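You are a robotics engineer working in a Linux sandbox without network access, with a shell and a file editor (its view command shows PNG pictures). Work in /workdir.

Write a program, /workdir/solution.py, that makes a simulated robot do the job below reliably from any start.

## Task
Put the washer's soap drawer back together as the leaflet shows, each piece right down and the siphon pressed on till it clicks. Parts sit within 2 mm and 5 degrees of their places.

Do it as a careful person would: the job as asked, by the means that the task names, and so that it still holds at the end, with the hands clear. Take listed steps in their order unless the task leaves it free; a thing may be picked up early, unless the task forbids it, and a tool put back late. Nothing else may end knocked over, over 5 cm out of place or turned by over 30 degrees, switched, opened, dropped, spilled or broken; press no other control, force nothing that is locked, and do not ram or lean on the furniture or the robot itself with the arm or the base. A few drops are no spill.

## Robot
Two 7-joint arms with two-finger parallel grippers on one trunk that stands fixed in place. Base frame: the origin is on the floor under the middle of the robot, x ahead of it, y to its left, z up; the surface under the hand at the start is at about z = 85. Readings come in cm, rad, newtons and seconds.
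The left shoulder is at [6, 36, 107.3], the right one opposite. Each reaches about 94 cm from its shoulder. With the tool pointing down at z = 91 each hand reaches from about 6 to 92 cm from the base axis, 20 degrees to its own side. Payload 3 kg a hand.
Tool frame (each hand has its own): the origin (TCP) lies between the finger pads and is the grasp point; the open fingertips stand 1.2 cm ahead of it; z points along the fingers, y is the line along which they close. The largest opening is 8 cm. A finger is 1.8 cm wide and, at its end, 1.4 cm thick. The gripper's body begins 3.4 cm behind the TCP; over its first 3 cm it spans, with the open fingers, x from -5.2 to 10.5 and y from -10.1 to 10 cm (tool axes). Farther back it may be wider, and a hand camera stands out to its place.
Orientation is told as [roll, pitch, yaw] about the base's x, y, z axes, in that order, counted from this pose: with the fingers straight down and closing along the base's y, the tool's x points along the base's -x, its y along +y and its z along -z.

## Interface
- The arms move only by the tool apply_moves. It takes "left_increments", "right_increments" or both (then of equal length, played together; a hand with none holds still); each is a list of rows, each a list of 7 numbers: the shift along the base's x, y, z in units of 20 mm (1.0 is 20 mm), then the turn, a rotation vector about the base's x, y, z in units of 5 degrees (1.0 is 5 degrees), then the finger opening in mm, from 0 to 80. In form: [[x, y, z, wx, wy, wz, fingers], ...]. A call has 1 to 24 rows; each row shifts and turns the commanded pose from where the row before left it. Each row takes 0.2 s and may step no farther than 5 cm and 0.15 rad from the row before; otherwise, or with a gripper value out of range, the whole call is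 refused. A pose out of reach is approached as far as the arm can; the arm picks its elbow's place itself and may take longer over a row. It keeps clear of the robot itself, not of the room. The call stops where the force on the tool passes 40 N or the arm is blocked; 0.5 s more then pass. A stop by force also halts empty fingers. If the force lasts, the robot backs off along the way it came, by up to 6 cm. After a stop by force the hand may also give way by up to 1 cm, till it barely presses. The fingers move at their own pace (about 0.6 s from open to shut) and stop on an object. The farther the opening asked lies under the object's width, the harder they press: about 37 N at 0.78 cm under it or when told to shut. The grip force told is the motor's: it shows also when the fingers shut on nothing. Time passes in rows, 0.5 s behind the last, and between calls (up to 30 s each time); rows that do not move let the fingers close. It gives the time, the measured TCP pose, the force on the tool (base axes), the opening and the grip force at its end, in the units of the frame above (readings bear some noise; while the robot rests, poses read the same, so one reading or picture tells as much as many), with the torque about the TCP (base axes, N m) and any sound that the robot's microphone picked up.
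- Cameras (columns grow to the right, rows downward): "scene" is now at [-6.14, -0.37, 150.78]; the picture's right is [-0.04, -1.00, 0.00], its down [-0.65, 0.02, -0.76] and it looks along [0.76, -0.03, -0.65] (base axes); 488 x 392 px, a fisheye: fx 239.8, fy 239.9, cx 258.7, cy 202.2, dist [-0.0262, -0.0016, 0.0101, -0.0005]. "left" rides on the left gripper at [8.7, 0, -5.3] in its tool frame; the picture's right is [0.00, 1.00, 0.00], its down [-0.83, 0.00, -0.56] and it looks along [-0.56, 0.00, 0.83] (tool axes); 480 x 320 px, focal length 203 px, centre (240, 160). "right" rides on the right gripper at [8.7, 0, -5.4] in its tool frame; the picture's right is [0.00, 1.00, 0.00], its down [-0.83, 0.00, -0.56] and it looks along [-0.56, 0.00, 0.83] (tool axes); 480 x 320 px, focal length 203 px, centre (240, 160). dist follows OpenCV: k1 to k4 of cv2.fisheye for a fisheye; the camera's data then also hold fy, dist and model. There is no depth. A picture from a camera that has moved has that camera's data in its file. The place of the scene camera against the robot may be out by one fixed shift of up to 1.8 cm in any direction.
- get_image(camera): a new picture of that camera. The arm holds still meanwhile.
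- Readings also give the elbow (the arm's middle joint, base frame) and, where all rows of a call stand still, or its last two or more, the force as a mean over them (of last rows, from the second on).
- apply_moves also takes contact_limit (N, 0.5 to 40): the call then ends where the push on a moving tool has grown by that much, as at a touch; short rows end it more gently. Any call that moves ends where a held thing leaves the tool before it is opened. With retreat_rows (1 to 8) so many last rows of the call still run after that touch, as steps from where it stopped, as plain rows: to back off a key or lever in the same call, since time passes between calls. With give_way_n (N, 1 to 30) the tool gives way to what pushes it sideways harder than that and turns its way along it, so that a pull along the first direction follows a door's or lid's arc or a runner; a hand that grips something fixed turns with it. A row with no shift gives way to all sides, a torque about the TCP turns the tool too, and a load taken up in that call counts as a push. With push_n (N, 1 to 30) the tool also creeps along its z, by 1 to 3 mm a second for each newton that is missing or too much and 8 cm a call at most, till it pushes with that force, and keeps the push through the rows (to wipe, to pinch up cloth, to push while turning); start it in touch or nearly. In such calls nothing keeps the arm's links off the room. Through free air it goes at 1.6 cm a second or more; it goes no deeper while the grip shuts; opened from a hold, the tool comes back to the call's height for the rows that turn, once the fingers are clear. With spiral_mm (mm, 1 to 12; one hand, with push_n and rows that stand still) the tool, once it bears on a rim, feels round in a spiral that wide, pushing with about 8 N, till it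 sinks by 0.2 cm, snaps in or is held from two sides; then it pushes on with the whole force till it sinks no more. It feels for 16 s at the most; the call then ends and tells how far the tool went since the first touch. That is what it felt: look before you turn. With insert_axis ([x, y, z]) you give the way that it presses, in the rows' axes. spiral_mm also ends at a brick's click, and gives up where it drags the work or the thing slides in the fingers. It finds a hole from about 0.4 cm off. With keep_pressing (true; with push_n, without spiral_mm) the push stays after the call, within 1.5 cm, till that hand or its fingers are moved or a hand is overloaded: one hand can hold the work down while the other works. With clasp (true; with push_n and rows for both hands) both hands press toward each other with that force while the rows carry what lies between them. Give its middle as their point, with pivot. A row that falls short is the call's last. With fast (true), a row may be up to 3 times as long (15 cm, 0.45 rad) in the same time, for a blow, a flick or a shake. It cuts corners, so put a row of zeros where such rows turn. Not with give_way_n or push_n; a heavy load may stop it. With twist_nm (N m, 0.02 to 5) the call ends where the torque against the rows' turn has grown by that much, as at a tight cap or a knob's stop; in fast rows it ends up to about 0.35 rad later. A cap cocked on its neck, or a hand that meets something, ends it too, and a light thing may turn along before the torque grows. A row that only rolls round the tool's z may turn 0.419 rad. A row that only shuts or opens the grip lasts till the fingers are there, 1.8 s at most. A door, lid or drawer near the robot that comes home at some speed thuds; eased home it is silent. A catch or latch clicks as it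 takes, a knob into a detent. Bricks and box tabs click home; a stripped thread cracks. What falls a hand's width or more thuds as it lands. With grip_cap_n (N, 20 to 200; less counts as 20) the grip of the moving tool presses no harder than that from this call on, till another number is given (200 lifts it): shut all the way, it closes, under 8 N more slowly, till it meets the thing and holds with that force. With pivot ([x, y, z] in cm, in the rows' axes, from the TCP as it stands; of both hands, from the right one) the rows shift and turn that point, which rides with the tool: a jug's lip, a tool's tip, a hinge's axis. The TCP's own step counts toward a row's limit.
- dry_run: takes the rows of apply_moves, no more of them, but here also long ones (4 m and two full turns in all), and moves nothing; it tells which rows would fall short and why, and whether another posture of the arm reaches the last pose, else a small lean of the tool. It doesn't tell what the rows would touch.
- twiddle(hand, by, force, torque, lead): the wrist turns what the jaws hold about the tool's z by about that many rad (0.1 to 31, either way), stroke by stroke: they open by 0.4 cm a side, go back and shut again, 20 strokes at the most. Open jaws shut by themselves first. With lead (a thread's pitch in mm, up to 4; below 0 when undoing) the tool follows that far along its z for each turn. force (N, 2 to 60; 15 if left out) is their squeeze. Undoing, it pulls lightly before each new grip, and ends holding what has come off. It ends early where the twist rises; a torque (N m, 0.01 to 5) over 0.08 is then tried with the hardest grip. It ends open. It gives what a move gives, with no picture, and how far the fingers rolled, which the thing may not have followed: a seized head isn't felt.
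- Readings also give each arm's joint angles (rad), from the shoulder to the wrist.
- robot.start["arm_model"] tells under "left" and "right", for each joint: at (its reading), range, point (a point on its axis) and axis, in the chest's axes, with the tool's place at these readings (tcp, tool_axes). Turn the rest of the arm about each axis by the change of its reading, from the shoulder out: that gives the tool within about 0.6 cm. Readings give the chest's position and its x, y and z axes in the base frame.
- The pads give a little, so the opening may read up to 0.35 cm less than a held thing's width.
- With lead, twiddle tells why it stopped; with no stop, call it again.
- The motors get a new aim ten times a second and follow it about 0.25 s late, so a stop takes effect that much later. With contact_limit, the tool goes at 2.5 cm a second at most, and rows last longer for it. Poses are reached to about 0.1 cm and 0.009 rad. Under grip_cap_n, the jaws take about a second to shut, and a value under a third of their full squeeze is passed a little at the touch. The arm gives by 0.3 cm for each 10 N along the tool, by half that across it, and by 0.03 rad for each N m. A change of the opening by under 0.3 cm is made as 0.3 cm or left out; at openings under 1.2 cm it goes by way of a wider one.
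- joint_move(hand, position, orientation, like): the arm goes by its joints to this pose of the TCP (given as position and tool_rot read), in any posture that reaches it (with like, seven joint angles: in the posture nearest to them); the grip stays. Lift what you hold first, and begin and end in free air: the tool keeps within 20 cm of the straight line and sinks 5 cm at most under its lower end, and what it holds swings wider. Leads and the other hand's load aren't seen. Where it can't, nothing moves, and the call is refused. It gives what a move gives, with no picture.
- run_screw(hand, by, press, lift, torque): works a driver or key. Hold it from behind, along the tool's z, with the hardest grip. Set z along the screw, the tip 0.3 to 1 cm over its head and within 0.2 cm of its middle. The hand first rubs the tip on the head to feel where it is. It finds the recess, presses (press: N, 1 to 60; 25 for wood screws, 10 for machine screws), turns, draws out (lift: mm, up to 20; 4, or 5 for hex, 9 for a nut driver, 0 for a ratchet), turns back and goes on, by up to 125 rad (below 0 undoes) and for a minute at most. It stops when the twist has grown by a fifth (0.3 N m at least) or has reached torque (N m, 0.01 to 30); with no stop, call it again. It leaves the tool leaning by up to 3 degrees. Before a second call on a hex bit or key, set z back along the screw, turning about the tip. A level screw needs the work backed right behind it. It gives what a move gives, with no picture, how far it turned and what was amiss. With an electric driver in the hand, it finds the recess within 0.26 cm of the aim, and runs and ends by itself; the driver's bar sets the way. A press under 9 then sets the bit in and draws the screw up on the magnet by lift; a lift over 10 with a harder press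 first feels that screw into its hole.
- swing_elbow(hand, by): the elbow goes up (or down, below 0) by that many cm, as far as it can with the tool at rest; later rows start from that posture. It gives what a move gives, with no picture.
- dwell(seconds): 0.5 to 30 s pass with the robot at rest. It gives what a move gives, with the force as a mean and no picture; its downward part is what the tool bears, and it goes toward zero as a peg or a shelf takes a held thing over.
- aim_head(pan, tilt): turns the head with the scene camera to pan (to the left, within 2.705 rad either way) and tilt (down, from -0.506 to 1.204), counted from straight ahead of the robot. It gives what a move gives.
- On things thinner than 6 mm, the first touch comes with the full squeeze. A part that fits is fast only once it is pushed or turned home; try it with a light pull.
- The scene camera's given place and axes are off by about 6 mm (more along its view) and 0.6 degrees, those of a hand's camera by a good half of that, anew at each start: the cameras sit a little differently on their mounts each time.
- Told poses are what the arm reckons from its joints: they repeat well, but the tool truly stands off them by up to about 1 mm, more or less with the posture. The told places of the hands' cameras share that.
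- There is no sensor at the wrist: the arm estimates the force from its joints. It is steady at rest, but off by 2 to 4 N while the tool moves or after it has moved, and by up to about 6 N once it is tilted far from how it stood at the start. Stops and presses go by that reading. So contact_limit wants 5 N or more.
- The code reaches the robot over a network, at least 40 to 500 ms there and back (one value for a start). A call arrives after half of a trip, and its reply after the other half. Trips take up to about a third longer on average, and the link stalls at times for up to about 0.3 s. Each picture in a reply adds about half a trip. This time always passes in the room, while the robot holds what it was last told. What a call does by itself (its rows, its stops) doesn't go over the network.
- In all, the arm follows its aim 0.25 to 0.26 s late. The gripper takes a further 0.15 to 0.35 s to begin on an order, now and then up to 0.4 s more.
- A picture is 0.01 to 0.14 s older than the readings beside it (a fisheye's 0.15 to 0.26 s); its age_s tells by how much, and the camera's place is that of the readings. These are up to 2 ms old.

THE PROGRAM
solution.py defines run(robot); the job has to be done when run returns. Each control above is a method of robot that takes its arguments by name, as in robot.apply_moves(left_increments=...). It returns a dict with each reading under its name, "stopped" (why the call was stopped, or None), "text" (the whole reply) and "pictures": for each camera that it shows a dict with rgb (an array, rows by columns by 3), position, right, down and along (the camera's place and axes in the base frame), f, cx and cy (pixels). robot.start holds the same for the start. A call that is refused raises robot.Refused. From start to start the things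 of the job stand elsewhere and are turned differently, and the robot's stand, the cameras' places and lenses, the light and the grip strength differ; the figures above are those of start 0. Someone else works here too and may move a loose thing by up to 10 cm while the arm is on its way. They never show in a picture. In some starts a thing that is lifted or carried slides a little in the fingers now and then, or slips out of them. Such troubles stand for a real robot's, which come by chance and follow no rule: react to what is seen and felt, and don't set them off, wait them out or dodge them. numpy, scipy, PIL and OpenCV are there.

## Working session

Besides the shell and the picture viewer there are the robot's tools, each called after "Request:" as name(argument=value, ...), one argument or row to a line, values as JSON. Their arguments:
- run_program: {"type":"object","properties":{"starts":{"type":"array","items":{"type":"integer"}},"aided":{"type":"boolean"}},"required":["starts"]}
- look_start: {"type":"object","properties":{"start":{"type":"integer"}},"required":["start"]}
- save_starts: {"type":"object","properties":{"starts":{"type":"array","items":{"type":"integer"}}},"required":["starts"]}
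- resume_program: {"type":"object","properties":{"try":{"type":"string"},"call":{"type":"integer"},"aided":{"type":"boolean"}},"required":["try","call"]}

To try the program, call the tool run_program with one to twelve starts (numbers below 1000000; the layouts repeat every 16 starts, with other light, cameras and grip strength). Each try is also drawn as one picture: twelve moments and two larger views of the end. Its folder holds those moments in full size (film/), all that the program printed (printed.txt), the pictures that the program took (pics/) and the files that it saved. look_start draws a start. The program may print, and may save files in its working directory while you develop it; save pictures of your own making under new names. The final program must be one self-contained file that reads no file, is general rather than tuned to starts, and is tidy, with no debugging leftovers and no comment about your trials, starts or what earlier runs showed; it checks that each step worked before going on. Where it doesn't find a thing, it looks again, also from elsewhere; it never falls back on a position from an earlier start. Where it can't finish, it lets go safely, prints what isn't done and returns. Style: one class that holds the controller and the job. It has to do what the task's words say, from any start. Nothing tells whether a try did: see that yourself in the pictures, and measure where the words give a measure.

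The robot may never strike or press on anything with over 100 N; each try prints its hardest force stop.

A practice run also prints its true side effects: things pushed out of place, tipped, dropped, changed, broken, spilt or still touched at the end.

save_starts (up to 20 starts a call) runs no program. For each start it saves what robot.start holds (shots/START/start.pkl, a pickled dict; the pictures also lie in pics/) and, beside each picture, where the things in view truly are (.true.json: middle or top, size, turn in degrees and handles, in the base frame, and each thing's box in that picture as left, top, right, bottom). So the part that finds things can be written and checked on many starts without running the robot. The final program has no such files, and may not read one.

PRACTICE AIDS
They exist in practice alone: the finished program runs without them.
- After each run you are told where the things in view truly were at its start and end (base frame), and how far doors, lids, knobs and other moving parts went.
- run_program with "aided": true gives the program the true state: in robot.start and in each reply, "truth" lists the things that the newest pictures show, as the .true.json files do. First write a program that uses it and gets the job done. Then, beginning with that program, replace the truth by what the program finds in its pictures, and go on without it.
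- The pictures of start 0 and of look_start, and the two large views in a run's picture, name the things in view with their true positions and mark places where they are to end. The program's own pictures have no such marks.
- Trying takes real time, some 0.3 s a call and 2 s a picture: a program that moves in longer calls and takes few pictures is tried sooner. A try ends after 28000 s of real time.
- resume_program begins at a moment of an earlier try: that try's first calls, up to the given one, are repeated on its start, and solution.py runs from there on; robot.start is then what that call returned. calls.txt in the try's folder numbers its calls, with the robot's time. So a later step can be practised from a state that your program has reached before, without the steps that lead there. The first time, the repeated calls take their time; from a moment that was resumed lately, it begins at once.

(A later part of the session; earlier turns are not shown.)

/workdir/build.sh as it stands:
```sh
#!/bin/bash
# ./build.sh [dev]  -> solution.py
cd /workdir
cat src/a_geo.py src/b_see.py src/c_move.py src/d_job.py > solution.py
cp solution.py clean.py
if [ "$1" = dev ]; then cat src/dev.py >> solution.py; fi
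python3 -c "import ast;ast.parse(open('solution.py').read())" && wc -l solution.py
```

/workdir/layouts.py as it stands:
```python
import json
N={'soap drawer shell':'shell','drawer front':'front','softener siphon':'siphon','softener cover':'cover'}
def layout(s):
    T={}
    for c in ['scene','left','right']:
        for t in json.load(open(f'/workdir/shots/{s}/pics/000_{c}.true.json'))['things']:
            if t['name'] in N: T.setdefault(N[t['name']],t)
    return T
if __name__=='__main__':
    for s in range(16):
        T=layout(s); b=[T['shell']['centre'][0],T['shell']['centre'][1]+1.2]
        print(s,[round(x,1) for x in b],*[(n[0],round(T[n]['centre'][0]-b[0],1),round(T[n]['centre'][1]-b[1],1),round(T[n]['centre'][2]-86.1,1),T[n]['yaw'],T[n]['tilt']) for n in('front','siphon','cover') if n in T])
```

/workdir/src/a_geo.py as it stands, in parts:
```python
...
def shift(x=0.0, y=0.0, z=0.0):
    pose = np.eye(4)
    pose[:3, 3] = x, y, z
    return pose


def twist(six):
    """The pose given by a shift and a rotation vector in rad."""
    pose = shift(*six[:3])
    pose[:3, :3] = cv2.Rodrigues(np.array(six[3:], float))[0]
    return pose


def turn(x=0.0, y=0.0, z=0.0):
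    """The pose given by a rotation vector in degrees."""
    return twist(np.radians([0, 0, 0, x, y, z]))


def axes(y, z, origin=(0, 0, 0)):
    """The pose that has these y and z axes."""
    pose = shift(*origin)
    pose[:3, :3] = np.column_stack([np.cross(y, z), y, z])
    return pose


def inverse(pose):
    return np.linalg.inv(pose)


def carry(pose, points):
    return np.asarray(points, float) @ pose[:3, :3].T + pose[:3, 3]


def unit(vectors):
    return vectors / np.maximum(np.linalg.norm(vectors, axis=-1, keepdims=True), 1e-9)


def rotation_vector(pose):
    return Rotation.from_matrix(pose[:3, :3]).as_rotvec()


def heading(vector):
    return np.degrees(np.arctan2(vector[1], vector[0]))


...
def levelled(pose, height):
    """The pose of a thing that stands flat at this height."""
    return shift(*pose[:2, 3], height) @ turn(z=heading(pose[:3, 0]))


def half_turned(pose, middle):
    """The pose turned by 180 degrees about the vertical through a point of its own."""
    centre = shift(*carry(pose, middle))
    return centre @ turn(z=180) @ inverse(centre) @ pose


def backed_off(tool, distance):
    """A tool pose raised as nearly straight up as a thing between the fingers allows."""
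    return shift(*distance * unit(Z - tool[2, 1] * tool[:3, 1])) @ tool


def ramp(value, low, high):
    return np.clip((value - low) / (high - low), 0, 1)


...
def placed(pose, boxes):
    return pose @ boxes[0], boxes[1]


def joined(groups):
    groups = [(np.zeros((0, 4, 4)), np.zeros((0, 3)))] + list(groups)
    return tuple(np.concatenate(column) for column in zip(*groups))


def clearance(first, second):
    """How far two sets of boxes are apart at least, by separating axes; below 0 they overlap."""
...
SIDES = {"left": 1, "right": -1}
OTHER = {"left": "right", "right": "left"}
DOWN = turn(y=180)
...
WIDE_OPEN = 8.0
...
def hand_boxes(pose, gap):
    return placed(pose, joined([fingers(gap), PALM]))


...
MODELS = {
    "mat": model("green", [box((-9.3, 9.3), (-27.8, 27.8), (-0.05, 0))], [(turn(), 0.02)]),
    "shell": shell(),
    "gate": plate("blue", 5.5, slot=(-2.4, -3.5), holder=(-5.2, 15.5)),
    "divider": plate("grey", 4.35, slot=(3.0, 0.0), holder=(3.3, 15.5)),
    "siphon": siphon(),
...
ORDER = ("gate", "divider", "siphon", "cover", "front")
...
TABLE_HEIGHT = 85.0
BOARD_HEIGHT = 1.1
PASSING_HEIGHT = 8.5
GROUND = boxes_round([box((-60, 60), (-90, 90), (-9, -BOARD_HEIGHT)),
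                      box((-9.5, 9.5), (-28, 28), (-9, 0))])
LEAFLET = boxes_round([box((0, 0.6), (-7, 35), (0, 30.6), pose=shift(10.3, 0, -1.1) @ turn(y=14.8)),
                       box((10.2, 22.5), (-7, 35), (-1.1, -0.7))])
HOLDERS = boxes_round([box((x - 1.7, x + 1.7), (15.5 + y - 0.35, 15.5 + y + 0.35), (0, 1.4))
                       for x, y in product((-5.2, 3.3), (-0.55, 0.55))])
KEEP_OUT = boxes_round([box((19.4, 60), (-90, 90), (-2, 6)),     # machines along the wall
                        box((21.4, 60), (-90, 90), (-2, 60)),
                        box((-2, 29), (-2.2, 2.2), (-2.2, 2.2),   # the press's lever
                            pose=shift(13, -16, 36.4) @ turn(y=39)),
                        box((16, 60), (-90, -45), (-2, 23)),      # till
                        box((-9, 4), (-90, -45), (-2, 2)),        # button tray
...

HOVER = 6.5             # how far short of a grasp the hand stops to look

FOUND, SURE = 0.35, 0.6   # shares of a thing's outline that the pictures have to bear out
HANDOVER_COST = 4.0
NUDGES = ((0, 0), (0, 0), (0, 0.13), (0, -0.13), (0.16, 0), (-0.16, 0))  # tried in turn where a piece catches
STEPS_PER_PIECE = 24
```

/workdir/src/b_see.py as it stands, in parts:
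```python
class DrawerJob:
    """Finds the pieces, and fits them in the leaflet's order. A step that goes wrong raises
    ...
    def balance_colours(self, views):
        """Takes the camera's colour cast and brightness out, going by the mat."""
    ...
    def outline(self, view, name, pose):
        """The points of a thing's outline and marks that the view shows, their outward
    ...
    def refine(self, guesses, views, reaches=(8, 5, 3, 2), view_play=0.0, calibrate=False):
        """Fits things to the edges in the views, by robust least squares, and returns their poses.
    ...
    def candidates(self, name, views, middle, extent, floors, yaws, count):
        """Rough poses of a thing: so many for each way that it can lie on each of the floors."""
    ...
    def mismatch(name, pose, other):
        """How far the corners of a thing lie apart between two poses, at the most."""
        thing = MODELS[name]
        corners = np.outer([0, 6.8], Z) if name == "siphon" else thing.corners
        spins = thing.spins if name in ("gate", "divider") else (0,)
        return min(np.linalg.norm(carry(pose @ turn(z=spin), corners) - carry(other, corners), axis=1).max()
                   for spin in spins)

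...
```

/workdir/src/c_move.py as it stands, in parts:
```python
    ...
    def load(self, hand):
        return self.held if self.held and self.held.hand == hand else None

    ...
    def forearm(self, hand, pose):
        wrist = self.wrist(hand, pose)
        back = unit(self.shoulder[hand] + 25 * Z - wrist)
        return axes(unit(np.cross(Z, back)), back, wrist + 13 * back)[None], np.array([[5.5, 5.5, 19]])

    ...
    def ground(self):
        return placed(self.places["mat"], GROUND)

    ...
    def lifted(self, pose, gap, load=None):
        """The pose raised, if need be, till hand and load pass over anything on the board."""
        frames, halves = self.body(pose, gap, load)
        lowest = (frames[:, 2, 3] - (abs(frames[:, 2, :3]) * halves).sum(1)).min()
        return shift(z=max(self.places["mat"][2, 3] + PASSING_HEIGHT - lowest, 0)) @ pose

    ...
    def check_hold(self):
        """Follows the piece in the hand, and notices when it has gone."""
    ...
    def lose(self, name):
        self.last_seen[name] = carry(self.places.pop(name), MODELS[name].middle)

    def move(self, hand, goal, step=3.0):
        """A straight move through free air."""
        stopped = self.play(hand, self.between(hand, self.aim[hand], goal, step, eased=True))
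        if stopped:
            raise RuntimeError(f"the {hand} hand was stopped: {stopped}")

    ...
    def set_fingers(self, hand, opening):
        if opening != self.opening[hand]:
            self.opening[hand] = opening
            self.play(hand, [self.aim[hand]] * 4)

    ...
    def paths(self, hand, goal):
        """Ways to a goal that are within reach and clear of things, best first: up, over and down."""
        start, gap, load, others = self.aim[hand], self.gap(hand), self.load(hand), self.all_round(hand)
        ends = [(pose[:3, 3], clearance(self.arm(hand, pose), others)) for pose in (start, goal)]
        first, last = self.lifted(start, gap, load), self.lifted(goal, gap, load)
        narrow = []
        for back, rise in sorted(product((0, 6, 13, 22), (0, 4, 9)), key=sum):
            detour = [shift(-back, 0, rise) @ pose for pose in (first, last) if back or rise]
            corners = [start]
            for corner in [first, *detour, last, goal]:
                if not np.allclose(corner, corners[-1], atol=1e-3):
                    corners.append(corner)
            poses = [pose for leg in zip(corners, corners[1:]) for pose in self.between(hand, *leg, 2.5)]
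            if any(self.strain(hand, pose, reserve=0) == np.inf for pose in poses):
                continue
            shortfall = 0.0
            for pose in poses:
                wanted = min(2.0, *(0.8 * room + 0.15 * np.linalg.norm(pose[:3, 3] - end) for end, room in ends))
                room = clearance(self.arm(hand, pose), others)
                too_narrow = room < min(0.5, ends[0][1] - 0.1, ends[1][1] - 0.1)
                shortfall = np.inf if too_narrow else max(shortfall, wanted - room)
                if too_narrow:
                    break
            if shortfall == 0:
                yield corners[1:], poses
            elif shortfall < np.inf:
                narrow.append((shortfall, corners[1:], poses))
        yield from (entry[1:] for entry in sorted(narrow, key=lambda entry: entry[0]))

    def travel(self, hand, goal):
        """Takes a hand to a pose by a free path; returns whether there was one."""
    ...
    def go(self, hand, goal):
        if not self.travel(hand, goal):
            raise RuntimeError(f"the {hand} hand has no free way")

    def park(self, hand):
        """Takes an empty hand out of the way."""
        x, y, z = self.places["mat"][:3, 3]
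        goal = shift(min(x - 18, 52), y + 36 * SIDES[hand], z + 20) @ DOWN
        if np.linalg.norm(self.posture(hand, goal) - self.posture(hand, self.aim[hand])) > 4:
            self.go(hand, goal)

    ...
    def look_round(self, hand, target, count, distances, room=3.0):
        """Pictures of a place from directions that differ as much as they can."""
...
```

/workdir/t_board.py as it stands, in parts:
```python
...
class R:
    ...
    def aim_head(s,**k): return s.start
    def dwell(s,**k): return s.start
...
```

```bash
cd /workdir && cat > src/d_job.py <<'E'

    # ------------------------------------------------------------------------ finding things

    def middle(self, name):
        return carry(self.places[name], MODELS[name].middle)

    def note(self, name, pose):
        """Keeps a thing's pose. What sits in the drawer goes with it."""
        if name == "shell" and self.done:
            moved = pose @ inverse(self.places[name])
            self.places.update({piece: moved @ self.places[piece] for piece in self.done})
        if name == "siphon" and abs(pose[2, 2]) < 0.9:
            pose = pose @ turn(z=heading(-pose[2, :2]))
        self.places[name] = pose

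    def find_board(self):
        """Finds the kit board's mat with the scene camera."""
        for pan, tilt in ((0, 0.72), (0.3, 0.6), (-0.3, 0.6), (0, 0.95)):
            self.state = self.robot.aim_head(pan=pan, tilt=tilt)
            self.state = self.robot.dwell(seconds=0.5)
            views = [self.take_view("scene")]
            rough = self.candidates("mat", views, (65, 0), (42, 60), [TABLE_HEIGHT + BOARD_HEIGHT],
                                    range(-24, 25, 4), 2)
            pose, agreement = self.best_fit("mat", rough, views, (2, 2, 0.01, 1e-4, 1e-4, 0.1))
            if agreement > GLIMPSED:
                self.places["mat"] = pose
                return
        raise RuntimeError("the kit board is not in sight")

    def find_shell(self, views):
        mat = self.places["mat"]
        yaws = heading(mat[:3, 0]) + np.arange(-40, 41, 5)
        rough = self.candidates("shell", views, mat[:2, 3], (24, 30), [mat[2, 3]], yaws, 3)
        pose, agreement = self.best_fit("shell", rough, views, (1.5, 1.5, 0.5, 0.003, 0.003, 0.1))
        if agreement < 0.15:
            raise RuntimeError("the drawer's shell is not in sight")
        self.note("shell", pose)

    def spot(self, name, views, middle, extent, floors, likely=()):
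        """Seeks a piece in the views round a point, and in likely poses; returns whether it was found."""
        rough = self.candidates(name, views, middle[:2], extent, self.places["mat"][2, 3] + np.array(floors),
                                range(0, 360, 15), 2)
        rough += [half_turned(pose, MODELS[name].middle) for pose in rough]
        pose, agreement = self.best_fit(name, [*likely, *rough], views, (0.7, 0.7, 0.4, 0.1, 0.1, 0.15))
        if agreement > FOUND:
            self.note(name, pose)
        return agreement > FOUND

    def survey(self, distances):
        """Finds all things, and learns how the cameras sit on the hands."""
        if not self.places:
            for hand, side in SIDES.items():
                x, y, z = self.aim[hand][:3, 3]
                self.move(hand, shift(min(x, 44), y, z) @ DOWN)
                self.move(hand, shift(40, 38 * side, max(z, 110)) @ DOWN)
            self.find_board()
        views = []
        for hand, side in SIDES.items():
            seen = self.look_round(hand, carry(self.places["mat"], (-1, 13 * side, 2)), 3, distances + 6, room=4.5)
            seen += self.look_round(hand, carry(self.places["mat"], (0, 0, 3)), 3, distances, room=4.5)
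            self.balance_colours(seen)
            views += seen
        self.places["mat"], = self.refine([self.guess("mat", self.places["mat"], (3, 3, 1, 0.001, 0.001, 0.05))],
                                          views, (24, 16, 10, 6))
        self.find_shell(views)
        self.calibrate(views)
        for name in ("gate", "divider"):
            pose, agreement = self.best_fit(name, [self.places["mat"] @ MODELS[name].holder], views,
                                            (0.3, 0.1, 0.05, 0.02, 0.005, 0.02), reaches=(4, 3, 2))
            if agreement > GLIMPSED:
                self.note(name, pose)
        for name in ("front", "cover", "siphon"):
            self.spot(name, views, self.places["mat"][:3, 3], (26, 44), (0, -BOARD_HEIGHT))
        self.calibrate(views)

    def calibrate(self, views):
        """Fits all things and the cameras' mounts together."""
        guesses = [self.guess(name, levelled(pose, pose[2, 3]), (0.5, 0.5, 0.5, 0.001, 0.001, 0.03))
                   if name in ("mat", "shell") else self.guess(name, pose, (0.3, 0.3, 0.2, 0.05, 0.05, 0.05))
                   for name, pose in self.places.items()]
        for guess, pose in zip(guesses, self.refine(guesses, views, (7, 5, 3, 2), view_play=0.05, calibrate=True)):
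            self.note(guess.name, pose)

    def search(self, name):
        """Looks for a piece where it was last, and then all over the workplace."""
        mat, thing = self.places["mat"], MODELS[name]
        areas = [carry(mat, (x, y, 1)) for x, y in ((0, -22), (0, 22), (0, 0), (-20, -15), (-20, 15), (-5, -40))]
        if name in self.last_seen:
            last = np.r_[self.last_seen[name][:2], mat[2, 3] + 1]
            areas = [last] + sorted(areas, key=lambda area: np.linalg.norm(area - last))
        likely = self.seats(name)[:1] + ([mat @ thing.holder] if hasattr(thing, "holder") else [])
        for distances, area in product(((26, 32), (19, 23)), areas):
            views = self.look_round("left" if area[1] > mat[1, 3] else "right", area, 4, distances)
            if self.spot(name, views, area, (20, 20), (0, -BOARD_HEIGHT, SHELL_HEIGHT), likely):
                return
        raise LookupError(f"the {name} is not to be found")

    def missed(self, name, views):
        """Whether the views should show a thing well, and do not."""
        pose = self.places[name]
        return (sum(len(self.outline(view, name, pose)[0]) for view in views) > 25
                and self.best_fit(name, [pose], views, (0.15, 0.15, 0.1, 0.01, 0.01, 0.02))[1] < GLIMPSED)

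    # ------------------------------------------------------------------------ planning

    def seats(self, name):
        return [self.places["shell"] @ MODELS[name].seat @ turn(z=spin) for spin in MODELS[name].spins]

    def stance(self, hand, name, pose, grasp, obstacles, plays=(0.8, 0.45)):
        """What it costs to have the hand on a piece that rests at pose, and the opening to use.

        plays: the room to leave between each finger and the piece, in the order of choice."""
        best, tool = (np.inf, None), pose @ grasp.pose
        reserve = 0.3 * self.reserve if self.load(hand) else self.reserve
        if tool[2, 2] > -0.6 or self.strain(hand, tool, reserve) == np.inf:
            return best
        hover = backed_off(tool, HOVER)
        above = [hover, self.lifted(hover, grasp.width), self.lifted(tool, grasp.width, Record(name=name, grasp=grasp))]
        strain = max(self.strain(hand, other, reserve) for other in [tool] + above)
        if strain == np.inf:
            return best
        overhead = joined([hand_boxes(other, max(grasp.width + 1.6, LOOKING_GAP)) for other in above]
                          + [self.forearm(hand, other) for other in (tool, above[-1])])
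        room_overhead = clearance(overhead, obstacles)
        for price, play in enumerate(plays):
            opening = float(np.clip(grasp.width + 2 * play, 1.3, WIDE_OPEN))
            if clearance(hand_boxes(tool, opening), self.ground()) > (-0.3 if grasp.on_ground else 0.02):
                hands = joined(hand_boxes(backed_off(tool, back), opening) for back in (0, 1.5, 3.5))
                room = min(clearance(hands, obstacles), room_overhead)
                if room > 0.15 * reserve:
                    best = min(best, (strain + price + 2 * ramp(room, 1.0, 0.1), opening))
            if best[0] < strain + 1:
                break
        return best

    def seating(self, hand, name, grasp):
        """The cheapest way to bring a piece home with this grasp: the cost, the seat and the opening."""
        best = np.inf, None, None
        if grasp.final:
            obstacles = self.obstacles([name])
            seats = sorted(self.seats(name), key=lambda seat: self.strain(hand, seat @ grasp.pose))
            for seat in seats[:6]:
                cost, opening = self.stance(hand, name, seat, grasp, obstacles, plays=(0.6, 0.25))
                if cost < best[0]:
                    best = cost, seat, opening
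        return best

    def meeting(self, name, grasps):
        """Where the hands best hold a piece together with these grasps: the cost and its pose."""
        left, right = grasps["left"].pose, grasps["right"].pose
        across = left[:3, 2] - right[:3, 2]
        if np.linalg.norm(across) < 0.5 or clearance(*(hand_boxes(grasp.pose, min(grasp.width + 1.8, WIDE_OPEN))
                                                       for grasp in grasps.values())) < 0.4:
            return np.inf, None
        down = left[:3, 2] + right[:3, 2]
        down = unit(down) if np.linalg.norm(down) > 0.1 else left[:3, 0]
        own = axes(-unit(across), unit(np.cross(across, np.cross(-down, across))), (left + right)[:3, 3] / 2)
        x, y, z = self.places["mat"][:3, 3]
        best, others = (np.inf, None), joined([self.obstacles([name]), self.ground()])
        for rise, yaw, roll in product((12, 17), (0, -25, 25), (0, -40, 40, -90, 90, 180)):
            pose = shift(x - 20, np.clip(0, y - 10, y + 10), z + rise) @ turn(z=yaw) @ turn(y=roll) @ inverse(own)
            cost = abs(yaw) / 50 + (rise - 12) / 5 + sum(self.strain(hand, pose @ grasps[hand].pose) for hand in SIDES)
            if cost < best[0] and all(clearance(hand_boxes(pose @ grasp.pose, WIDE_OPEN), others) > 2
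                                      for grasp in grasps.values()):
                best = cost, pose
        return best

    def endings(self, name):
        """For each hand, the grasps that bring a piece home, each with its cost, cheapest first."""
        endings = {hand: [(grasp.cost + self.seating(hand, name, grasp)[0], grasp) for grasp in MODELS[name].grasps]
                   for hand in SIDES}
        return {hand: sorted((entry for entry in entries if entry[0] < np.inf), key=lambda entry: entry[0])
                for hand, entries in endings.items()}

    def handing(self, hand, name, grasp, endings):
        """The cheapest way home by way of the other hand: the cost, its grasp and where they meet."""
        best = np.inf, None, None
        for ending, second in endings[OTHER[hand]]:
            ending += HANDOVER_COST + FAILURE_COST * self.failed.count((OTHER[hand], id(second)))
            if ending < best[0]:
                cost, pose = self.meeting(name, {hand: grasp, OTHER[hand]: second})
                if ending + cost < best[0]:
                    best = ending + cost, second, pose
        return best

    def takings(self, name, pose, without=()):
        """The ways to take a piece up from a pose, cheapest first."""
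        obstacles, ways = self.obstacles([name, *without]), []
        for hand, grasp in product(SIDES, MODELS[name].grasps):
            cost, opening = self.stance(hand, name, pose, grasp, obstacles)
            if cost < np.inf:
                cost += grasp.cost + FAILURE_COST * self.failed.count((hand, id(grasp)))
                ways.append(Record(cost=cost, name=name, hand=hand, grasp=grasp, opening=opening))
        return sorted(ways, key=lambda way: way.cost)

    def route(self, name, pose, endings, without=()):
        """The way to take a piece up from which it is best brought home, or None."""
        best = np.inf, None
        for way in self.takings(name, pose, without):
            if way.cost < best[0]:
                onward = min([cost - grasp.cost for cost, grasp in endings[way.hand] if grasp is way.grasp],
                             default=np.inf)
                if min(onward, best[0] - way.cost) > HANDOVER_COST + 2:
                    onward = min(onward, self.handing(way.hand, name, way.grasp, endings)[0])
                if way.cost + onward < best[0]:
                    best = way.cost + onward, way
        return best[1]

    def resting_places(self, hand, name, grasp):
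        """Where the held piece can be laid on the free table, each with the opening to let it go."""
        thing, mat, pose = MODELS[name], self.places["mat"], self.places[name]
        rest = max((rest for rest, _ in thing.rests), key=lambda rest: rest[2, :3] @ pose[2, :3])
        settled = twist([0, 0, 0, *Rotation.align_vectors([Z], [pose[:3, :3] @ rest[2, :3]])[0].as_rotvec()]) @ pose
        obstacles, places = self.obstacles([name]), []
        for lying, y, yaw in product((settled, pose), (22, 8, -8), sorted(range(-180, 180, 30), key=abs)):
            foot = [*carry(lying, thing.middle)[:2], carry(lying, thing.corners)[:, 2].min()]
            place = mat @ shift(-20, y * SIDES[hand], -BOARD_HEIGHT) @ turn(z=yaw) @ shift(*np.negative(foot)) @ lying
            if clearance(placed(place, thing.boxes), obstacles) > 4 and (lying is settled or not places):
                cost, opening = self.stance(hand, name, shift(z=0.3) @ place, grasp, obstacles)
                if cost < np.inf:
                    places.append((place, opening))
        return places

    # ------------------------------------------------------------------------ handling

    def shut_on(self, hand, name, grasp):
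        """Shuts the fingers; returns the hold if their gap shows that they have the piece as intended.

        The jaws centre the piece, but leave it as it lay between them."""
        off = inverse(self.places[name] @ grasp.pose) @ self.tool(hand)
        made = grasp.pose @ twist((off[0, 3], 0, off[2, 3], 0, rotation_vector(off)[1], 0))
        self.set_fingers(hand, 0.0)
        self.play(hand, [self.aim[hand]] * 2)
        if not -min(0.45, 0.6 * grasp.width) < self.gap(hand) - grasp.width < 0.3:
            return None
        return Record(name=name, hand=hand, grasp=Record(**{**vars(grasp), "pose": made}), mishaps=0)

    def check_scene(self, name, view):
        """Finds a piece exactly, from over it, and makes sure that nothing near it has been moved."""
        pose, agreement = self.best_fit(name, [self.places[name]], [view], (0.2, 0.2, 0.04, 0.01, 0.01, 0.03),
                                        reaches=(6, 4, 3, 2))
        moved = [other for other in ORDER if other not in (name, *self.done) and self.doubted.count(other) < 2
                 and np.linalg.norm(self.middle(other) - self.middle(name)) < 22 and self.missed(other, [view])]
        self.doubted += moved
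        if agreement < FOUND:
            moved.append(name)
        for piece in moved:
            self.lose(piece)
        if moved:
            raise RuntimeError(f"not where it was: {', '.join(moved)}")
        self.places[name] = pose

    def pick(self, way):
        name, hand, grasp = way.name, way.hand, way.grasp
        self.failed.append((hand, id(grasp)))
        self.park(OTHER[hand])
        self.set_fingers(hand, max(way.opening, LOOKING_GAP))
        self.go(hand, backed_off(self.places[name] @ grasp.pose, HOVER))
        self.check_scene(name, self.take_view(hand))
        goal = self.places[name] @ grasp.pose
        self.set_fingers(hand, way.opening)
        self.move(hand, backed_off(goal, HOVER - 1))
        if not self.feel(hand, backed_off(goal, 1.5), step=0.5):
            self.feel(hand, backed_off(goal, -0.3 * grasp.on_ground), step=0.3)
        if np.linalg.norm((self.tool(hand) - goal)[:3, 3]) < 0.5:
            self.held = self.shut_on(hand, name, grasp)
        if not self.held:
            self.set_fingers(hand, way.opening)
            self.move(hand, backed_off(self.aim[hand], HOVER))
            self.lose(name)
            raise RuntimeError(f"the fingers missed the {name}")
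        self.failed.pop()
        self.move(hand, self.lifted(self.aim[hand], self.gap(hand), self.held), step=1.5)

    def let_go(self, opening):
        """Opens the fingers round the piece and draws the hand off upward."""
        hand, self.held = self.held.hand, None
        self.set_fingers(hand, opening)
        self.move(hand, backed_off(self.aim[hand], 3.5), step=1.0)

    def lay_aside(self, endings=None):
        """Lays the held piece on the table; given its endings, so that it can be taken home from there."""
        name, hand, grasp = self.held.name, self.held.hand, self.held.grasp
        self.park(OTHER[hand])
        places = self.resting_places(hand, name, grasp)
        for place, opening in chain((entry for entry in places if endings and self.route(name, entry[0], endings)),
                                    places):
            if self.travel(hand, shift(z=2.0) @ place @ grasp.pose):
                self.feel(hand, shift(z=-1.0) @ place @ grasp.pose, step=0.25, limit=6)
                self.let_go(opening)
                self.lose(name)
                return
        raise RuntimeError(f"there is no place to lay the {name} down")

    def measure_hold(self, views, with_shell):
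        """Finds how the piece sits between the fingers, and where the shell is, in the same views."""
        name, grasp, tool = self.held.name, self.held.grasp, self.tool(self.held.hand)
        wobble = 0.008 if grasp.width < 2 else 0.04
        loose = (0.5, 0.08, 0.5, wobble, 0.12, wobble)
        pose, agreement = self.best_fit(name, [tool @ inverse(grasp.pose)], views, loose, tool)
        if agreement < SURE:
            slid = [tool @ shift(x, 0, z) @ turn(y=lean) @ inverse(grasp.pose)
                    for x, z, lean in product((-0.6, 0.6), (0, 0.9), (-30, -12, 0, 12, 30))]
            pose, agreement = self.best_fit(name, [tool @ inverse(grasp.pose)] + slid, views, loose, tool)
        if agreement < FOUND:
            raise RuntimeError(f"the {name} is not to be made out between the fingers")
        self.places[name] = pose
        if with_shell:
            flat = levelled(self.places["shell"], self.places["mat"][2, 3])
            guesses = [self.guess(name, pose, loose, tool),
                       self.guess("shell", flat, (0.3, 0.3, 0.07, 0.002, 0.002, 0.03))]
            pose, shell = self.refine(guesses, views, (7, 4, 3, 2), view_play=0.08)
            if self.agreement("shell", shell, views) < FOUND:
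                self.find_shell(self.look_round(OTHER[self.held.hand], self.middle("shell"), 4, (28, 34)))
                raise RuntimeError("the drawer's shell was not where it had been")
            self.note("shell", shell)
        self.places[name] = pose
        grasp.pose = inverse(pose) @ tool

    def watch(self, name, hand):
        """A picture of a piece at this hand, taken by the other hand from the side."""
        closing = self.tool(hand)[:3, 1]
        points = carry(self.places[name], MODELS[name].points[::5])
        self.set_fingers(OTHER[hand], WIDE_OPEN)
        return self.look(OTHER[hand], points, (19, 23, 28, 34),
                         lambda direction, distance: 20 * (0.4 + abs(direction @ closing)) / distance, room=2.5)

    def hand_over(self, second, meeting):
        name, giver = self.held.name, self.held.hand
        taker = OTHER[giver]
        opening = min(second.width + 1.8, WIDE_OPEN)
        self.failed.append((taker, id(second)))
        self.park(taker)
        self.go(giver, meeting @ self.held.grasp.pose)
        self.set_fingers(taker, max(opening, LOOKING_GAP))
        self.go(taker, self.places[name] @ second.pose @ shift(z=-HOVER))
        self.measure_hold([self.take_view(taker), self.take_view(giver)], with_shell=False)
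        goal = self.places[name] @ second.pose
        if clearance(hand_boxes(goal, opening), hand_boxes(self.tool(giver), self.gap(giver))) < 0.2:
            self.failed.pop()
            raise RuntimeError(f"the {name} has slid, and the hands would meet")
        self.set_fingers(taker, opening)
        self.move(taker, goal @ shift(z=1 - HOVER))
        taken = None if self.feel(taker, goal, step=0.5) else self.shut_on(taker, name, second)
        leaver, width = (giver, self.held.grasp.width) if taken else (taker, second.width)
        self.held = taken or self.held
        self.set_fingers(leaver, min(width + 1.6, WIDE_OPEN))
        self.move(leaver, self.aim[leaver] @ shift(z=-HOVER), step=1.5)
        if not taken:
            raise RuntimeError(f"the {taker} hand missed the {name}")
        self.failed.pop()
        self.park(giver)

    def press(self, hand):
        """Presses the held piece down, a little harder each time, till it clicks or bears the full push."""
        for _ in range(9):
            self.feel(hand, shift(z=-0.2) @ self.aim[hand], step=0.1, limit=15)
            if self.clicked or self.state[f"{hand}_force"][2] > FULL_PUSH:
                self.clicked = True
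                return

    def insert(self, seat, opening):
        """Lines the held piece up over its seat by both cameras, and lowers it till it is home."""
        name, hand, thing = self.held.name, self.held.hand, MODELS[self.held.name]
        seat, nudge = inverse(self.places["shell"]) @ seat, NUDGES[self.held.mishaps]

        def over_seat(height):
            return self.places["shell"] @ shift(*nudge, height) @ seat @ self.held.grasp.pose

        def is_down():
            return abs((self.tool(hand) - over_seat(0))[2, 3]) < 0.45

        self.park(OTHER[hand])
        self.go(hand, over_seat(thing.entry + 2.0))
        for look in range(4):
            side = self.take_view(OTHER[hand]) if look else self.watch(name, hand)
            self.measure_hold([self.take_view(hand), side], with_shell=True)
            change = inverse(self.tool(hand)) @ over_seat(thing.entry + (0.8 if look else 2.0))
            self.move(hand, over_seat(thing.entry + 0.8), step=1.0)
            if np.linalg.norm(change[:3, 3]) < 0.3 and np.linalg.norm(rotation_vector(change)) < 0.04:
                break
        self.clicked = False
        if not self.feel(hand, over_seat(0.6), step=0.3):
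            self.feel(hand, over_seat(-0.6), step=0.15, limit=10)
        if name == "siphon" and is_down():
            self.press(hand)
        if not (self.clicked if name == "siphon" else is_down()):
            self.move(hand, over_seat(thing.entry + 2.0), step=1.0)
            raise RuntimeError(f"the {name} has not gone home")
        self.let_go(opening)
        pose, agreement = self.best_fit(name, [self.places["shell"] @ seat],
                                        [self.take_view(camera) for camera in SIDES],
                                        (0.1, 0.1, 0.3, 0.02, 0.02, 0.02), reaches=(6, 4, 3, 2))
        if agreement < GLIMPSED:
            self.lose(name)
            raise RuntimeError(f"the {name} is not to be seen in its place")
        self.places[name] = pose

    # ------------------------------------------------------------------------ the job

    def is_home(self, name):
        return (min(self.mismatch(name, self.places[name], seat) for seat in self.seats(name)) < 0.6
                and (name != "siphon" or self.clicked))

    def carry_on(self, name):
        """Does the next step with the piece in the hand."""
        hand, grasp = self.held.hand, self.held.grasp
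        if self.held.name != name or self.held.mishaps >= len(NUDGES):
            return self.lay_aside()
        cost, seat, opening = self.seating(hand, name, grasp)
        if cost < np.inf:
            return self.insert(seat, opening)
        endings = self.endings(name)
        cost, second, meeting = self.handing(hand, name, grasp, endings)
        return self.hand_over(second, meeting) if cost < np.inf else self.lay_aside(endings)

    def advance(self, name):
        """Does the next step on a piece's way home."""
        if self.held:
            return self.carry_on(name)
        for piece in ORDER:
            if piece not in self.places:
                return self.search(piece)
        if self.is_home(name):
            return self.done.append(name)
        endings = self.endings(name)
        way = self.route(name, self.places[name], endings)
        if not way:
            blocking = [piece for piece in ORDER if piece not in (name, *self.done)
                        and self.route(name, self.places[name], endings, without=[piece])]
            ways = [way for piece in blocking + [name] for way in self.takings(piece, self.places[piece])]
            if not ways:
                self.reserve /= 3
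                self.lose(name)
                raise (RuntimeError if self.reserve > 0.1 else LookupError)(f"there is no way to take the {name}")
            way = ways[0]
        return self.pick(way)

    def attempt(self, step, *arguments):
        """Does a step; returns whether it went well, and tells the trouble if not."""
        try:
            step(*arguments)
            return True
        except (RuntimeError, self.robot.Refused) as trouble:
            print(f"Setback: {trouble}.")
            if self.held:
                self.held.mishaps += 1
            return False

    def fit(self, name):
        self.reserve = 1.0
        for _ in range(STEPS_PER_PIECE):
            if name in self.done:
                return
            self.attempt(self.advance, name)
        raise LookupError(f"no way was found to fit the {name}")

    def inspect(self):
        """Looks the drawer over. A piece that is not in its place counts as not done."""
        views = self.look_round("left", self.middle("shell"), 2, (24, 28))
        flat = levelled(self.places["shell"], self.places["mat"][2, 3])
        self.note("shell", self.refine([self.guess("shell", flat, (0.3, 0.3, 0.07, 0.002, 0.002, 0.03))], views)[0])
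        for name in [name for name in ORDER if self.missed(name, views)]:
            self.done.remove(name)
            self.lose(name)

    def set_down(self):
        """Lowers the held piece till something bears it, and lets go."""
        hand = self.held.hand
        self.feel(hand, shift(z=TABLE_HEIGHT - self.aim[hand][2, 3]) @ self.aim[hand], limit=6)
        self.let_go(min(self.held.grasp.width + 1.2, WIDE_OPEN))

    def run(self):
        try:
            if not any(self.attempt(self.survey, np.array([23, 28]) + farther) for farther in (0, 4, -3)):
                raise LookupError("the drawer is not to be found")
            for name in ORDER:
                self.fit(name)
            self.attempt(self.inspect)
            for name in ORDER:
                self.fit(name)
        except LookupError as trouble:
            print(f"Giving up: {trouble}.")
        for release in (self.lay_aside, self.set_down):
            if self.held:
                self.attempt(release)
        for hand in SIDES if self.places else ():
            self.attempt(self.park, hand)
        missing = [name for name in ORDER if name not in self.done]
        print(f"Not done: {', '.join(missing)}." if missing else "The drawer is back together.")


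def run(robot):
    DrawerJob(robot).run()
E
python3 - <<'E'
def sub(path, old, new, count=1):
    s=open(path).read()
    assert s.count(old)>=1, (path, old[:60])
    open(path,'w').write(s.replace(old,new,count))
A,B,C,D='/workdir/src/a_geo.py','/workdir/src/b_see.py','/workdir/src/c_move.py','/workdir/src/d_job.py'
sub(A,'''HOVER = 6.5             # how far short of a grasp the hand stops to look

FOUND, SURE = 0.35, 0.6   # shares of a thing's outline that the pictures have to bear out
HANDOVER_COST = 4.0
''','''HOVER = 6.5        # how far short of a grasp the hand stops to look
LOOKING_GAP = 4.0  # the least opening with which the fingers leave the view free
FULL_PUSH = 31.0   # newtons
GLIMPSED, FOUND, SURE = 0.2, 0.35, 0.6  # shares of a thing's outline that the pictures bear out
HANDOVER_COST, FAILURE_COST = 4.0, 2.0
''')
sub(A,"STEPS_PER_PIECE = 24","STEPS_PER_PIECE = 36")
sub(A,"PASSING_HEIGHT = 8.5","SHELL_HEIGHT = 5.0\nPASSING_HEIGHT = 8.5")
sub(C,'''        first, last = self.lifted(start, gap, load), self.lifted(goal, gap, load)
''','''        if ends[1][1] < -0.1:
            return
        first, last = self.lifted(start, gap, load), self.lifted(goal, gap, load)
''')
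E
./build.sh dev
cat > t_plan.py <<'E'
"""planner-only simulation on true/random layouts: python3 t_plan.py [first last] ; no robot, no vision"""
import sys,pickle,time,numpy as np,io,contextlib
from clean import *
import clean
from layouts import layout
np.set_printoptions(precision=1,suppress=True,linewidth=200)
def settle(name,x,y,yaw,mat,rest=0):
    th=MODELS[name]; r=th.rests[rest][0]
    best=None
    G=placed(mat,GROUND)
    pts=np.vstack([th.corners,th.points])
    for tx,ty in product(range(-20,21,4) if name!='siphon' else range(-20,21,4),(0,)):
        p=shift(x,y,0)@turn(y=tx)@turn(z=yaw)@shift(*-carry(r,th.middle))@r
        q=carry(p,pts); l=carry(inverse(mat),q)
        g=np.where((abs(l[:,0])<9.5)&(abs(l[:,1])<28),0,-1.1)+mat[2,3]
        dz=(g-q[:,2]).max()
        if best is None or dz<best[0]-1e-3 or (abs(dz-best[0])<1e-3 and abs(tx)<best[2]): best=(dz,shift(z=dz)@p,abs(tx))
    return best[1]
class Bot:
    Refused=ZeroDivisionError
    def __init__(s,n): s.start=pickle.load(open(f'shots/{n}/start.pkl','rb'))
class Sim(DrawerJob):
    def setup(s,world):
        s.world=world; s.state=dict(s.state); s.story=[]; s.poses={h:DrawerJob.tool(s,h) for h in SIDES}; s.gaps={h:8. for h in SIDES}
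    def tool(s,h): return s.poses[h] if hasattr(s,'poses') else DrawerJob.tool(s,h)
    def gap(s,h): return s.gaps[h]
    def survey(s,d):
        for n,p in s.world.items(): s.note(n,p)
        for h,side in SIDES.items(): s.poses[h]=s.aim[h]=shift(40,38*side,112)@DOWN
    def play(s,h,poses,**o):
        s.poses[h]=s.aim[h]=poses[-1]; s.state['text']=''
        if s.opening[h]>0: s.gaps[h]=s.opening[h]
        s.check_hold()
        if s.held: s.world[s.held.name]=s.places[s.held.name]
    def feel(s,h,goal,step=.4,limit=8):
        if limit==10: goal=shift(z=.6)@goal
        if limit==6: goal=shift(z=1.)@goal
        s.play(h,[goal]); return False
    def press(s,h): s.clicked=True
    def shut_on(s,h,n,g): s.gaps[h]=g.width; return super().shut_on(h,n,g)
    def in_reach(s,h,p): return True
    def take_view(s,c): return Record(told=s.tool(c)@s.lens[c])
    def best_fit(s,n,poses,*a,**k): return poses[0],1.
    def missed(s,*a): return False
    def measure_hold(s,*a,**k): pass
    def inspect(s): pass
    def search(s,n): s.note(n,s.world[n])
    def pick(s,w): s.story.append(f'{w.name[:3]}-{w.hand[0]}({w.grasp.width},{w.cost:.1f})'); super().pick(w)
    def hand_over(s,*a): s.story.append('HO'); super().hand_over(*a)
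    def lay_aside(s,*a): s.story.append('ASIDE'); super().lay_aside(*a)
    def insert(s,seat,op): s.story.append(f'in{s.seating(s.held.hand,s.held.name,s.held.grasp)[0]:.1f}'); super().insert(seat,op)
def world(n,rng=None):
    T=layout(n%16); b=np.array(T['shell']['centre'][:2])+[0,1.2]; mat=shift(*b,86.1)
    W={'mat':mat,'shell':mat@shift(y=-1.2),'gate':mat@MODELS['gate'].holder,'divider':mat@MODELS['divider'].holder}
    box={'front':((-11,6),(12,28)),'siphon':((-10,17),(-30,-9)),'cover':((-10,12),(-30,-15))}
    r=rng or np.random.default_rng(n)
    for k in('front','cover','siphon'):
        for _ in range(500):
            xy=T[k]['centre'][:2] if rng is None else b+[r.uniform(*q) for q in box[k]]
            yaw=T[k]['yaw']+90 if rng is None and k!='siphon' else r.uniform(0,360)
            p=settle(k,*xy,yaw,mat)
            oth=joined([placed(W[o],MODELS[o].boxes) for o in W if o!='mat']+[placed(mat,q) for q in(LEAFLET,HOLDERS,KEEP_OUT)])
            if (rng is None and k!='siphon') or clearance(placed(p,MODELS[k].boxes),oth)>(.3 if rng is None else .8): break
        W[k]=p
    return W
def trial(n,W):
    j=Sim(Bot(n%16)); j.setup(W); t=time.time(); out=io.StringIO()
    desc=' '.join(f"{k[0]}{carry(inverse(W['mat'])@W[k],MODELS[k].middle)[:2]}{heading(W[k][:3,2 if k=='siphon' else 0]):.0f}" for k in('front','siphon','cover'))
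    with contextlib.redirect_stdout(out): j.run()
    lines=list(dict.fromkeys(out.getvalue().strip().split('\n')))
    return j,desc,lines,time.time()-t
if __name__=='__main__':
    quiet=len(sys.argv)>3
    for n in range(int(sys.argv[1]),int(sys.argv[2])):
        W=world(n,np.random.default_rng(n) if n>=16 else None)
        j,desc,lines,t=trial(n,W)
        if not quiet or len(lines)>1: print(n,W['mat'][:2,3],desc if len(lines)>1 else '',f'{t:.0f}s',' '.join(j.story)[:260],'|',' '.join(lines[:-1])[:300], 'OK' if len(j.done)==5 else 'FAIL',flush=True)
E
(python3 t_plan.py 0 8 > /tmp/a.txt 2>&1 & python3 t_plan.py 8 16 > /tmp/b.txt 2>&1; wait; cat /tmp/a.txt /tmp/b.txt)
```

```text
1513 solution.py
0 [55.5 -4. ]  4s gat-l(0.3,0.0) in0.0 div-l(0.3,0.0) in0.0 sip-l(1.8,0.9) HO in0.8 cov-r(0.8,1.7) in1.6 fro-l(1.6,0.0) in1.1 |  OK
1 [80.5  6. ] f[ 0.8 22.7]41 s[  1.  -26.8]-176 c[ -5.3 -17.9]44 133s gat-l(0.3,2.9) in0.2 div-l(0.3,0.4) in0.6 sip-r(1.8,1.4) HO in1.9 cov-r(0.8,0.6) ASIDE cov-l(0.8,0.0) ASIDE cov-l(0.8,0.0) ASIDE cov-l(0.8,0.0) ASIDE cov-l(0.8,0.0) ASIDE cov-l(0.8,0.0) ASIDE cov-l(0.8,0.0) ASIDE cov-l(0.8,0.0) ASIDE cov-l(0.8,0.0) ASIDE cov-l | Giving up: no way was found to fit the cover. FAIL
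2 [70.5  6. ]  3s gat-l(0.3,0.2) in0.0 div-l(0.3,0.0) in0.0 sip-r(1.8,2.3) HO in1.1 cov-r(0.8,0.2) in1.8 fro-l(1.6,0.0) in1.1 |  OK
3 [70.5 -4. ]  5s gat-r(0.3,0.0) in0.0 div-l(0.3,0.2) in0.2 sip-r(6.8,1.8) ASIDE sip-r(1.8,0.0) HO in1.7 cov-r(0.8,0.0) in3.1 fro-l(1.6,0.0) in1.1 |  OK
4 [65.5 -9. ]  3s gat-r(0.3,2.9) in0.0 div-r(0.3,0.0) in0.0 sip-r(1.8,3.4) HO in1.5 cov-r(0.8,0.0) in1.3 fro-l(1.6,0.0) in1.2 |  OK
5 [65.5  6. ]  4s gat-l(0.3,0.0) in0.0 div-l(0.3,0.0) in0.0 sip-r(1.8,2.5) HO in0.7 cov-r(0.8,0.0) in1.3 fro-l(1.6,0.0) in1.1 |  OK
6 [70.5 -4. ] f[ 5.2 25.7]-100 s[ 15.  -13.4]-166 c[ -2.3 -27.3]67 15s gat-r(0.3,0.0) in0.0 div-l(0.3,1.2) in0.2 sip-r(1.4,3.8) ASIDE sip-l(1.8,0.4) sip-l(1.8,0.4) sip-l(1.8,0.8) sip-l(1.8,1.0) sip-l(1.8,1.3) sip-l(1.8,1.4) sip-r(1.8,1.2) HO in1.7 cov-r(0.8,0.4) in1.3 | Setback: the left hand has no free way. Setback: there is no way to take the front. Giving up: there is no way to take the front. FAIL
7 [70.5  1. ] f[-6.4 22.8]-146 s[ 11.6 -20.3]-134 c[  2.  -21.5]102 7s gat-l(0.3,0.0) in0.0 div-l(0.3,0.0) in0.0 sip-r(1.4,3.2) ASIDE sip-l(1.8,0.0) sip-l(1.8,0.1) sip-l(1.8,0.1) HO in0.9 cov-r(0.8,1.2) in1.5 fro-l(1.6,0.0) in1.1 | Setback: the left hand has no free way. OK
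8 [70.5  6. ]  3s gat-l(0.3,0.1) in0.5 div-l(0.3,0.0) in0.0 sip-r(1.8,3.3) HO in0.9 cov-l(0.8,0.0) in2.0 fro-l(1.6,0.0) in1.1 |  OK
9 [70.5  1. ]  4s gat-l(0.3,0.0) in0.0 div-l(0.3,0.0) in0.0 sip-r(1.8,1.2) HO in1.1 cov-r(5.1,2.2) ASIDE cov-r(0.8,0.0) in1.5 fro-l(1.6,0.0) in1.1 |  OK
10 [65.5  6. ]  5s gat-l(0.3,0.7) in0.0 fro-l(1.6,0.0) ASIDE div-l(0.3,0.0) in0.0 sip-r(1.8,0.1) HO in0.8 cov-l(0.8,0.0) in1.3 fro-l(1.6,0.0) in1.8 |  OK
11 [60.5  1. ]  4s gat-l(0.3,3.3) in0.6 div-l(0.3,0.0) in0.0 sip-r(1.8,0.0) HO in1.1 cov-r(0.8,0.6) in1.3 fro-l(1.6,0.0) in1.1 |  OK
12 [65.5 -4. ] f[-0.1 12.4]-4 s[  6.  -14.6]-19 c[ -3.2 -26.1]131 32s fro-l(1.6,0.0) ASIDE gat-l(0.3,0.0) in0.0 div-l(0.3,0.0) in0.0 sip-r(6.8,2.7) sip-r(6.8,4.7) sip-r(6.8,6.7) sip-r(6.8,8.7) sip-r(6.8,10.7) sip-r(6.8,12.7) sip-r(6.8,14.7) sip-r(6.8,16.7) sip-r(6.8,18.7) sip-r(6.8,20.7) sip-r(6.8,22.7) sip-r(6.8,24.7) sip-r(6.8 | Setback: the right hand has no free way. Giving up: no way was found to fit the siphon. FAIL
13 [65.5 -4. ] f[ 3.8 27.5]96 s[  9.1 -10.2]-50 c[ -7.3 -22.2]-175 5s gat-l(0.3,0.0) in0.0 div-l(0.3,0.0) in0.0 | Setback: there is no way to take the siphon. Giving up: there is no way to take the siphon. FAIL
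14 [70.5 -4. ]  4s gat-r(0.3,0.0) in0.0 div-l(0.3,0.2) in0.2 sip-r(1.8,2.7) HO in1.7 cov-r(0.8,0.0) in1.3 fro-l(1.6,0.1) in1.1 |  OK
15 [65.5  1. ] f[-4.1 18.5]-178 s[ -4.6 -16.2]-110 c[  4.8 -28.7]74 7s fro-l(1.6,0.9) ASIDE gat-l(0.3,0.0) in0.0 div-l(0.3,0.0) in0.0 sip-l(1.8,1.1) HO in0.9 cov-r(0.8,0.6) in1.3 fro-r(1.6,0.0) fro-r(1.6,0.3) fro-l(1.6,0.0) in1.7 | Setback: the right hand has no free way. OK
```

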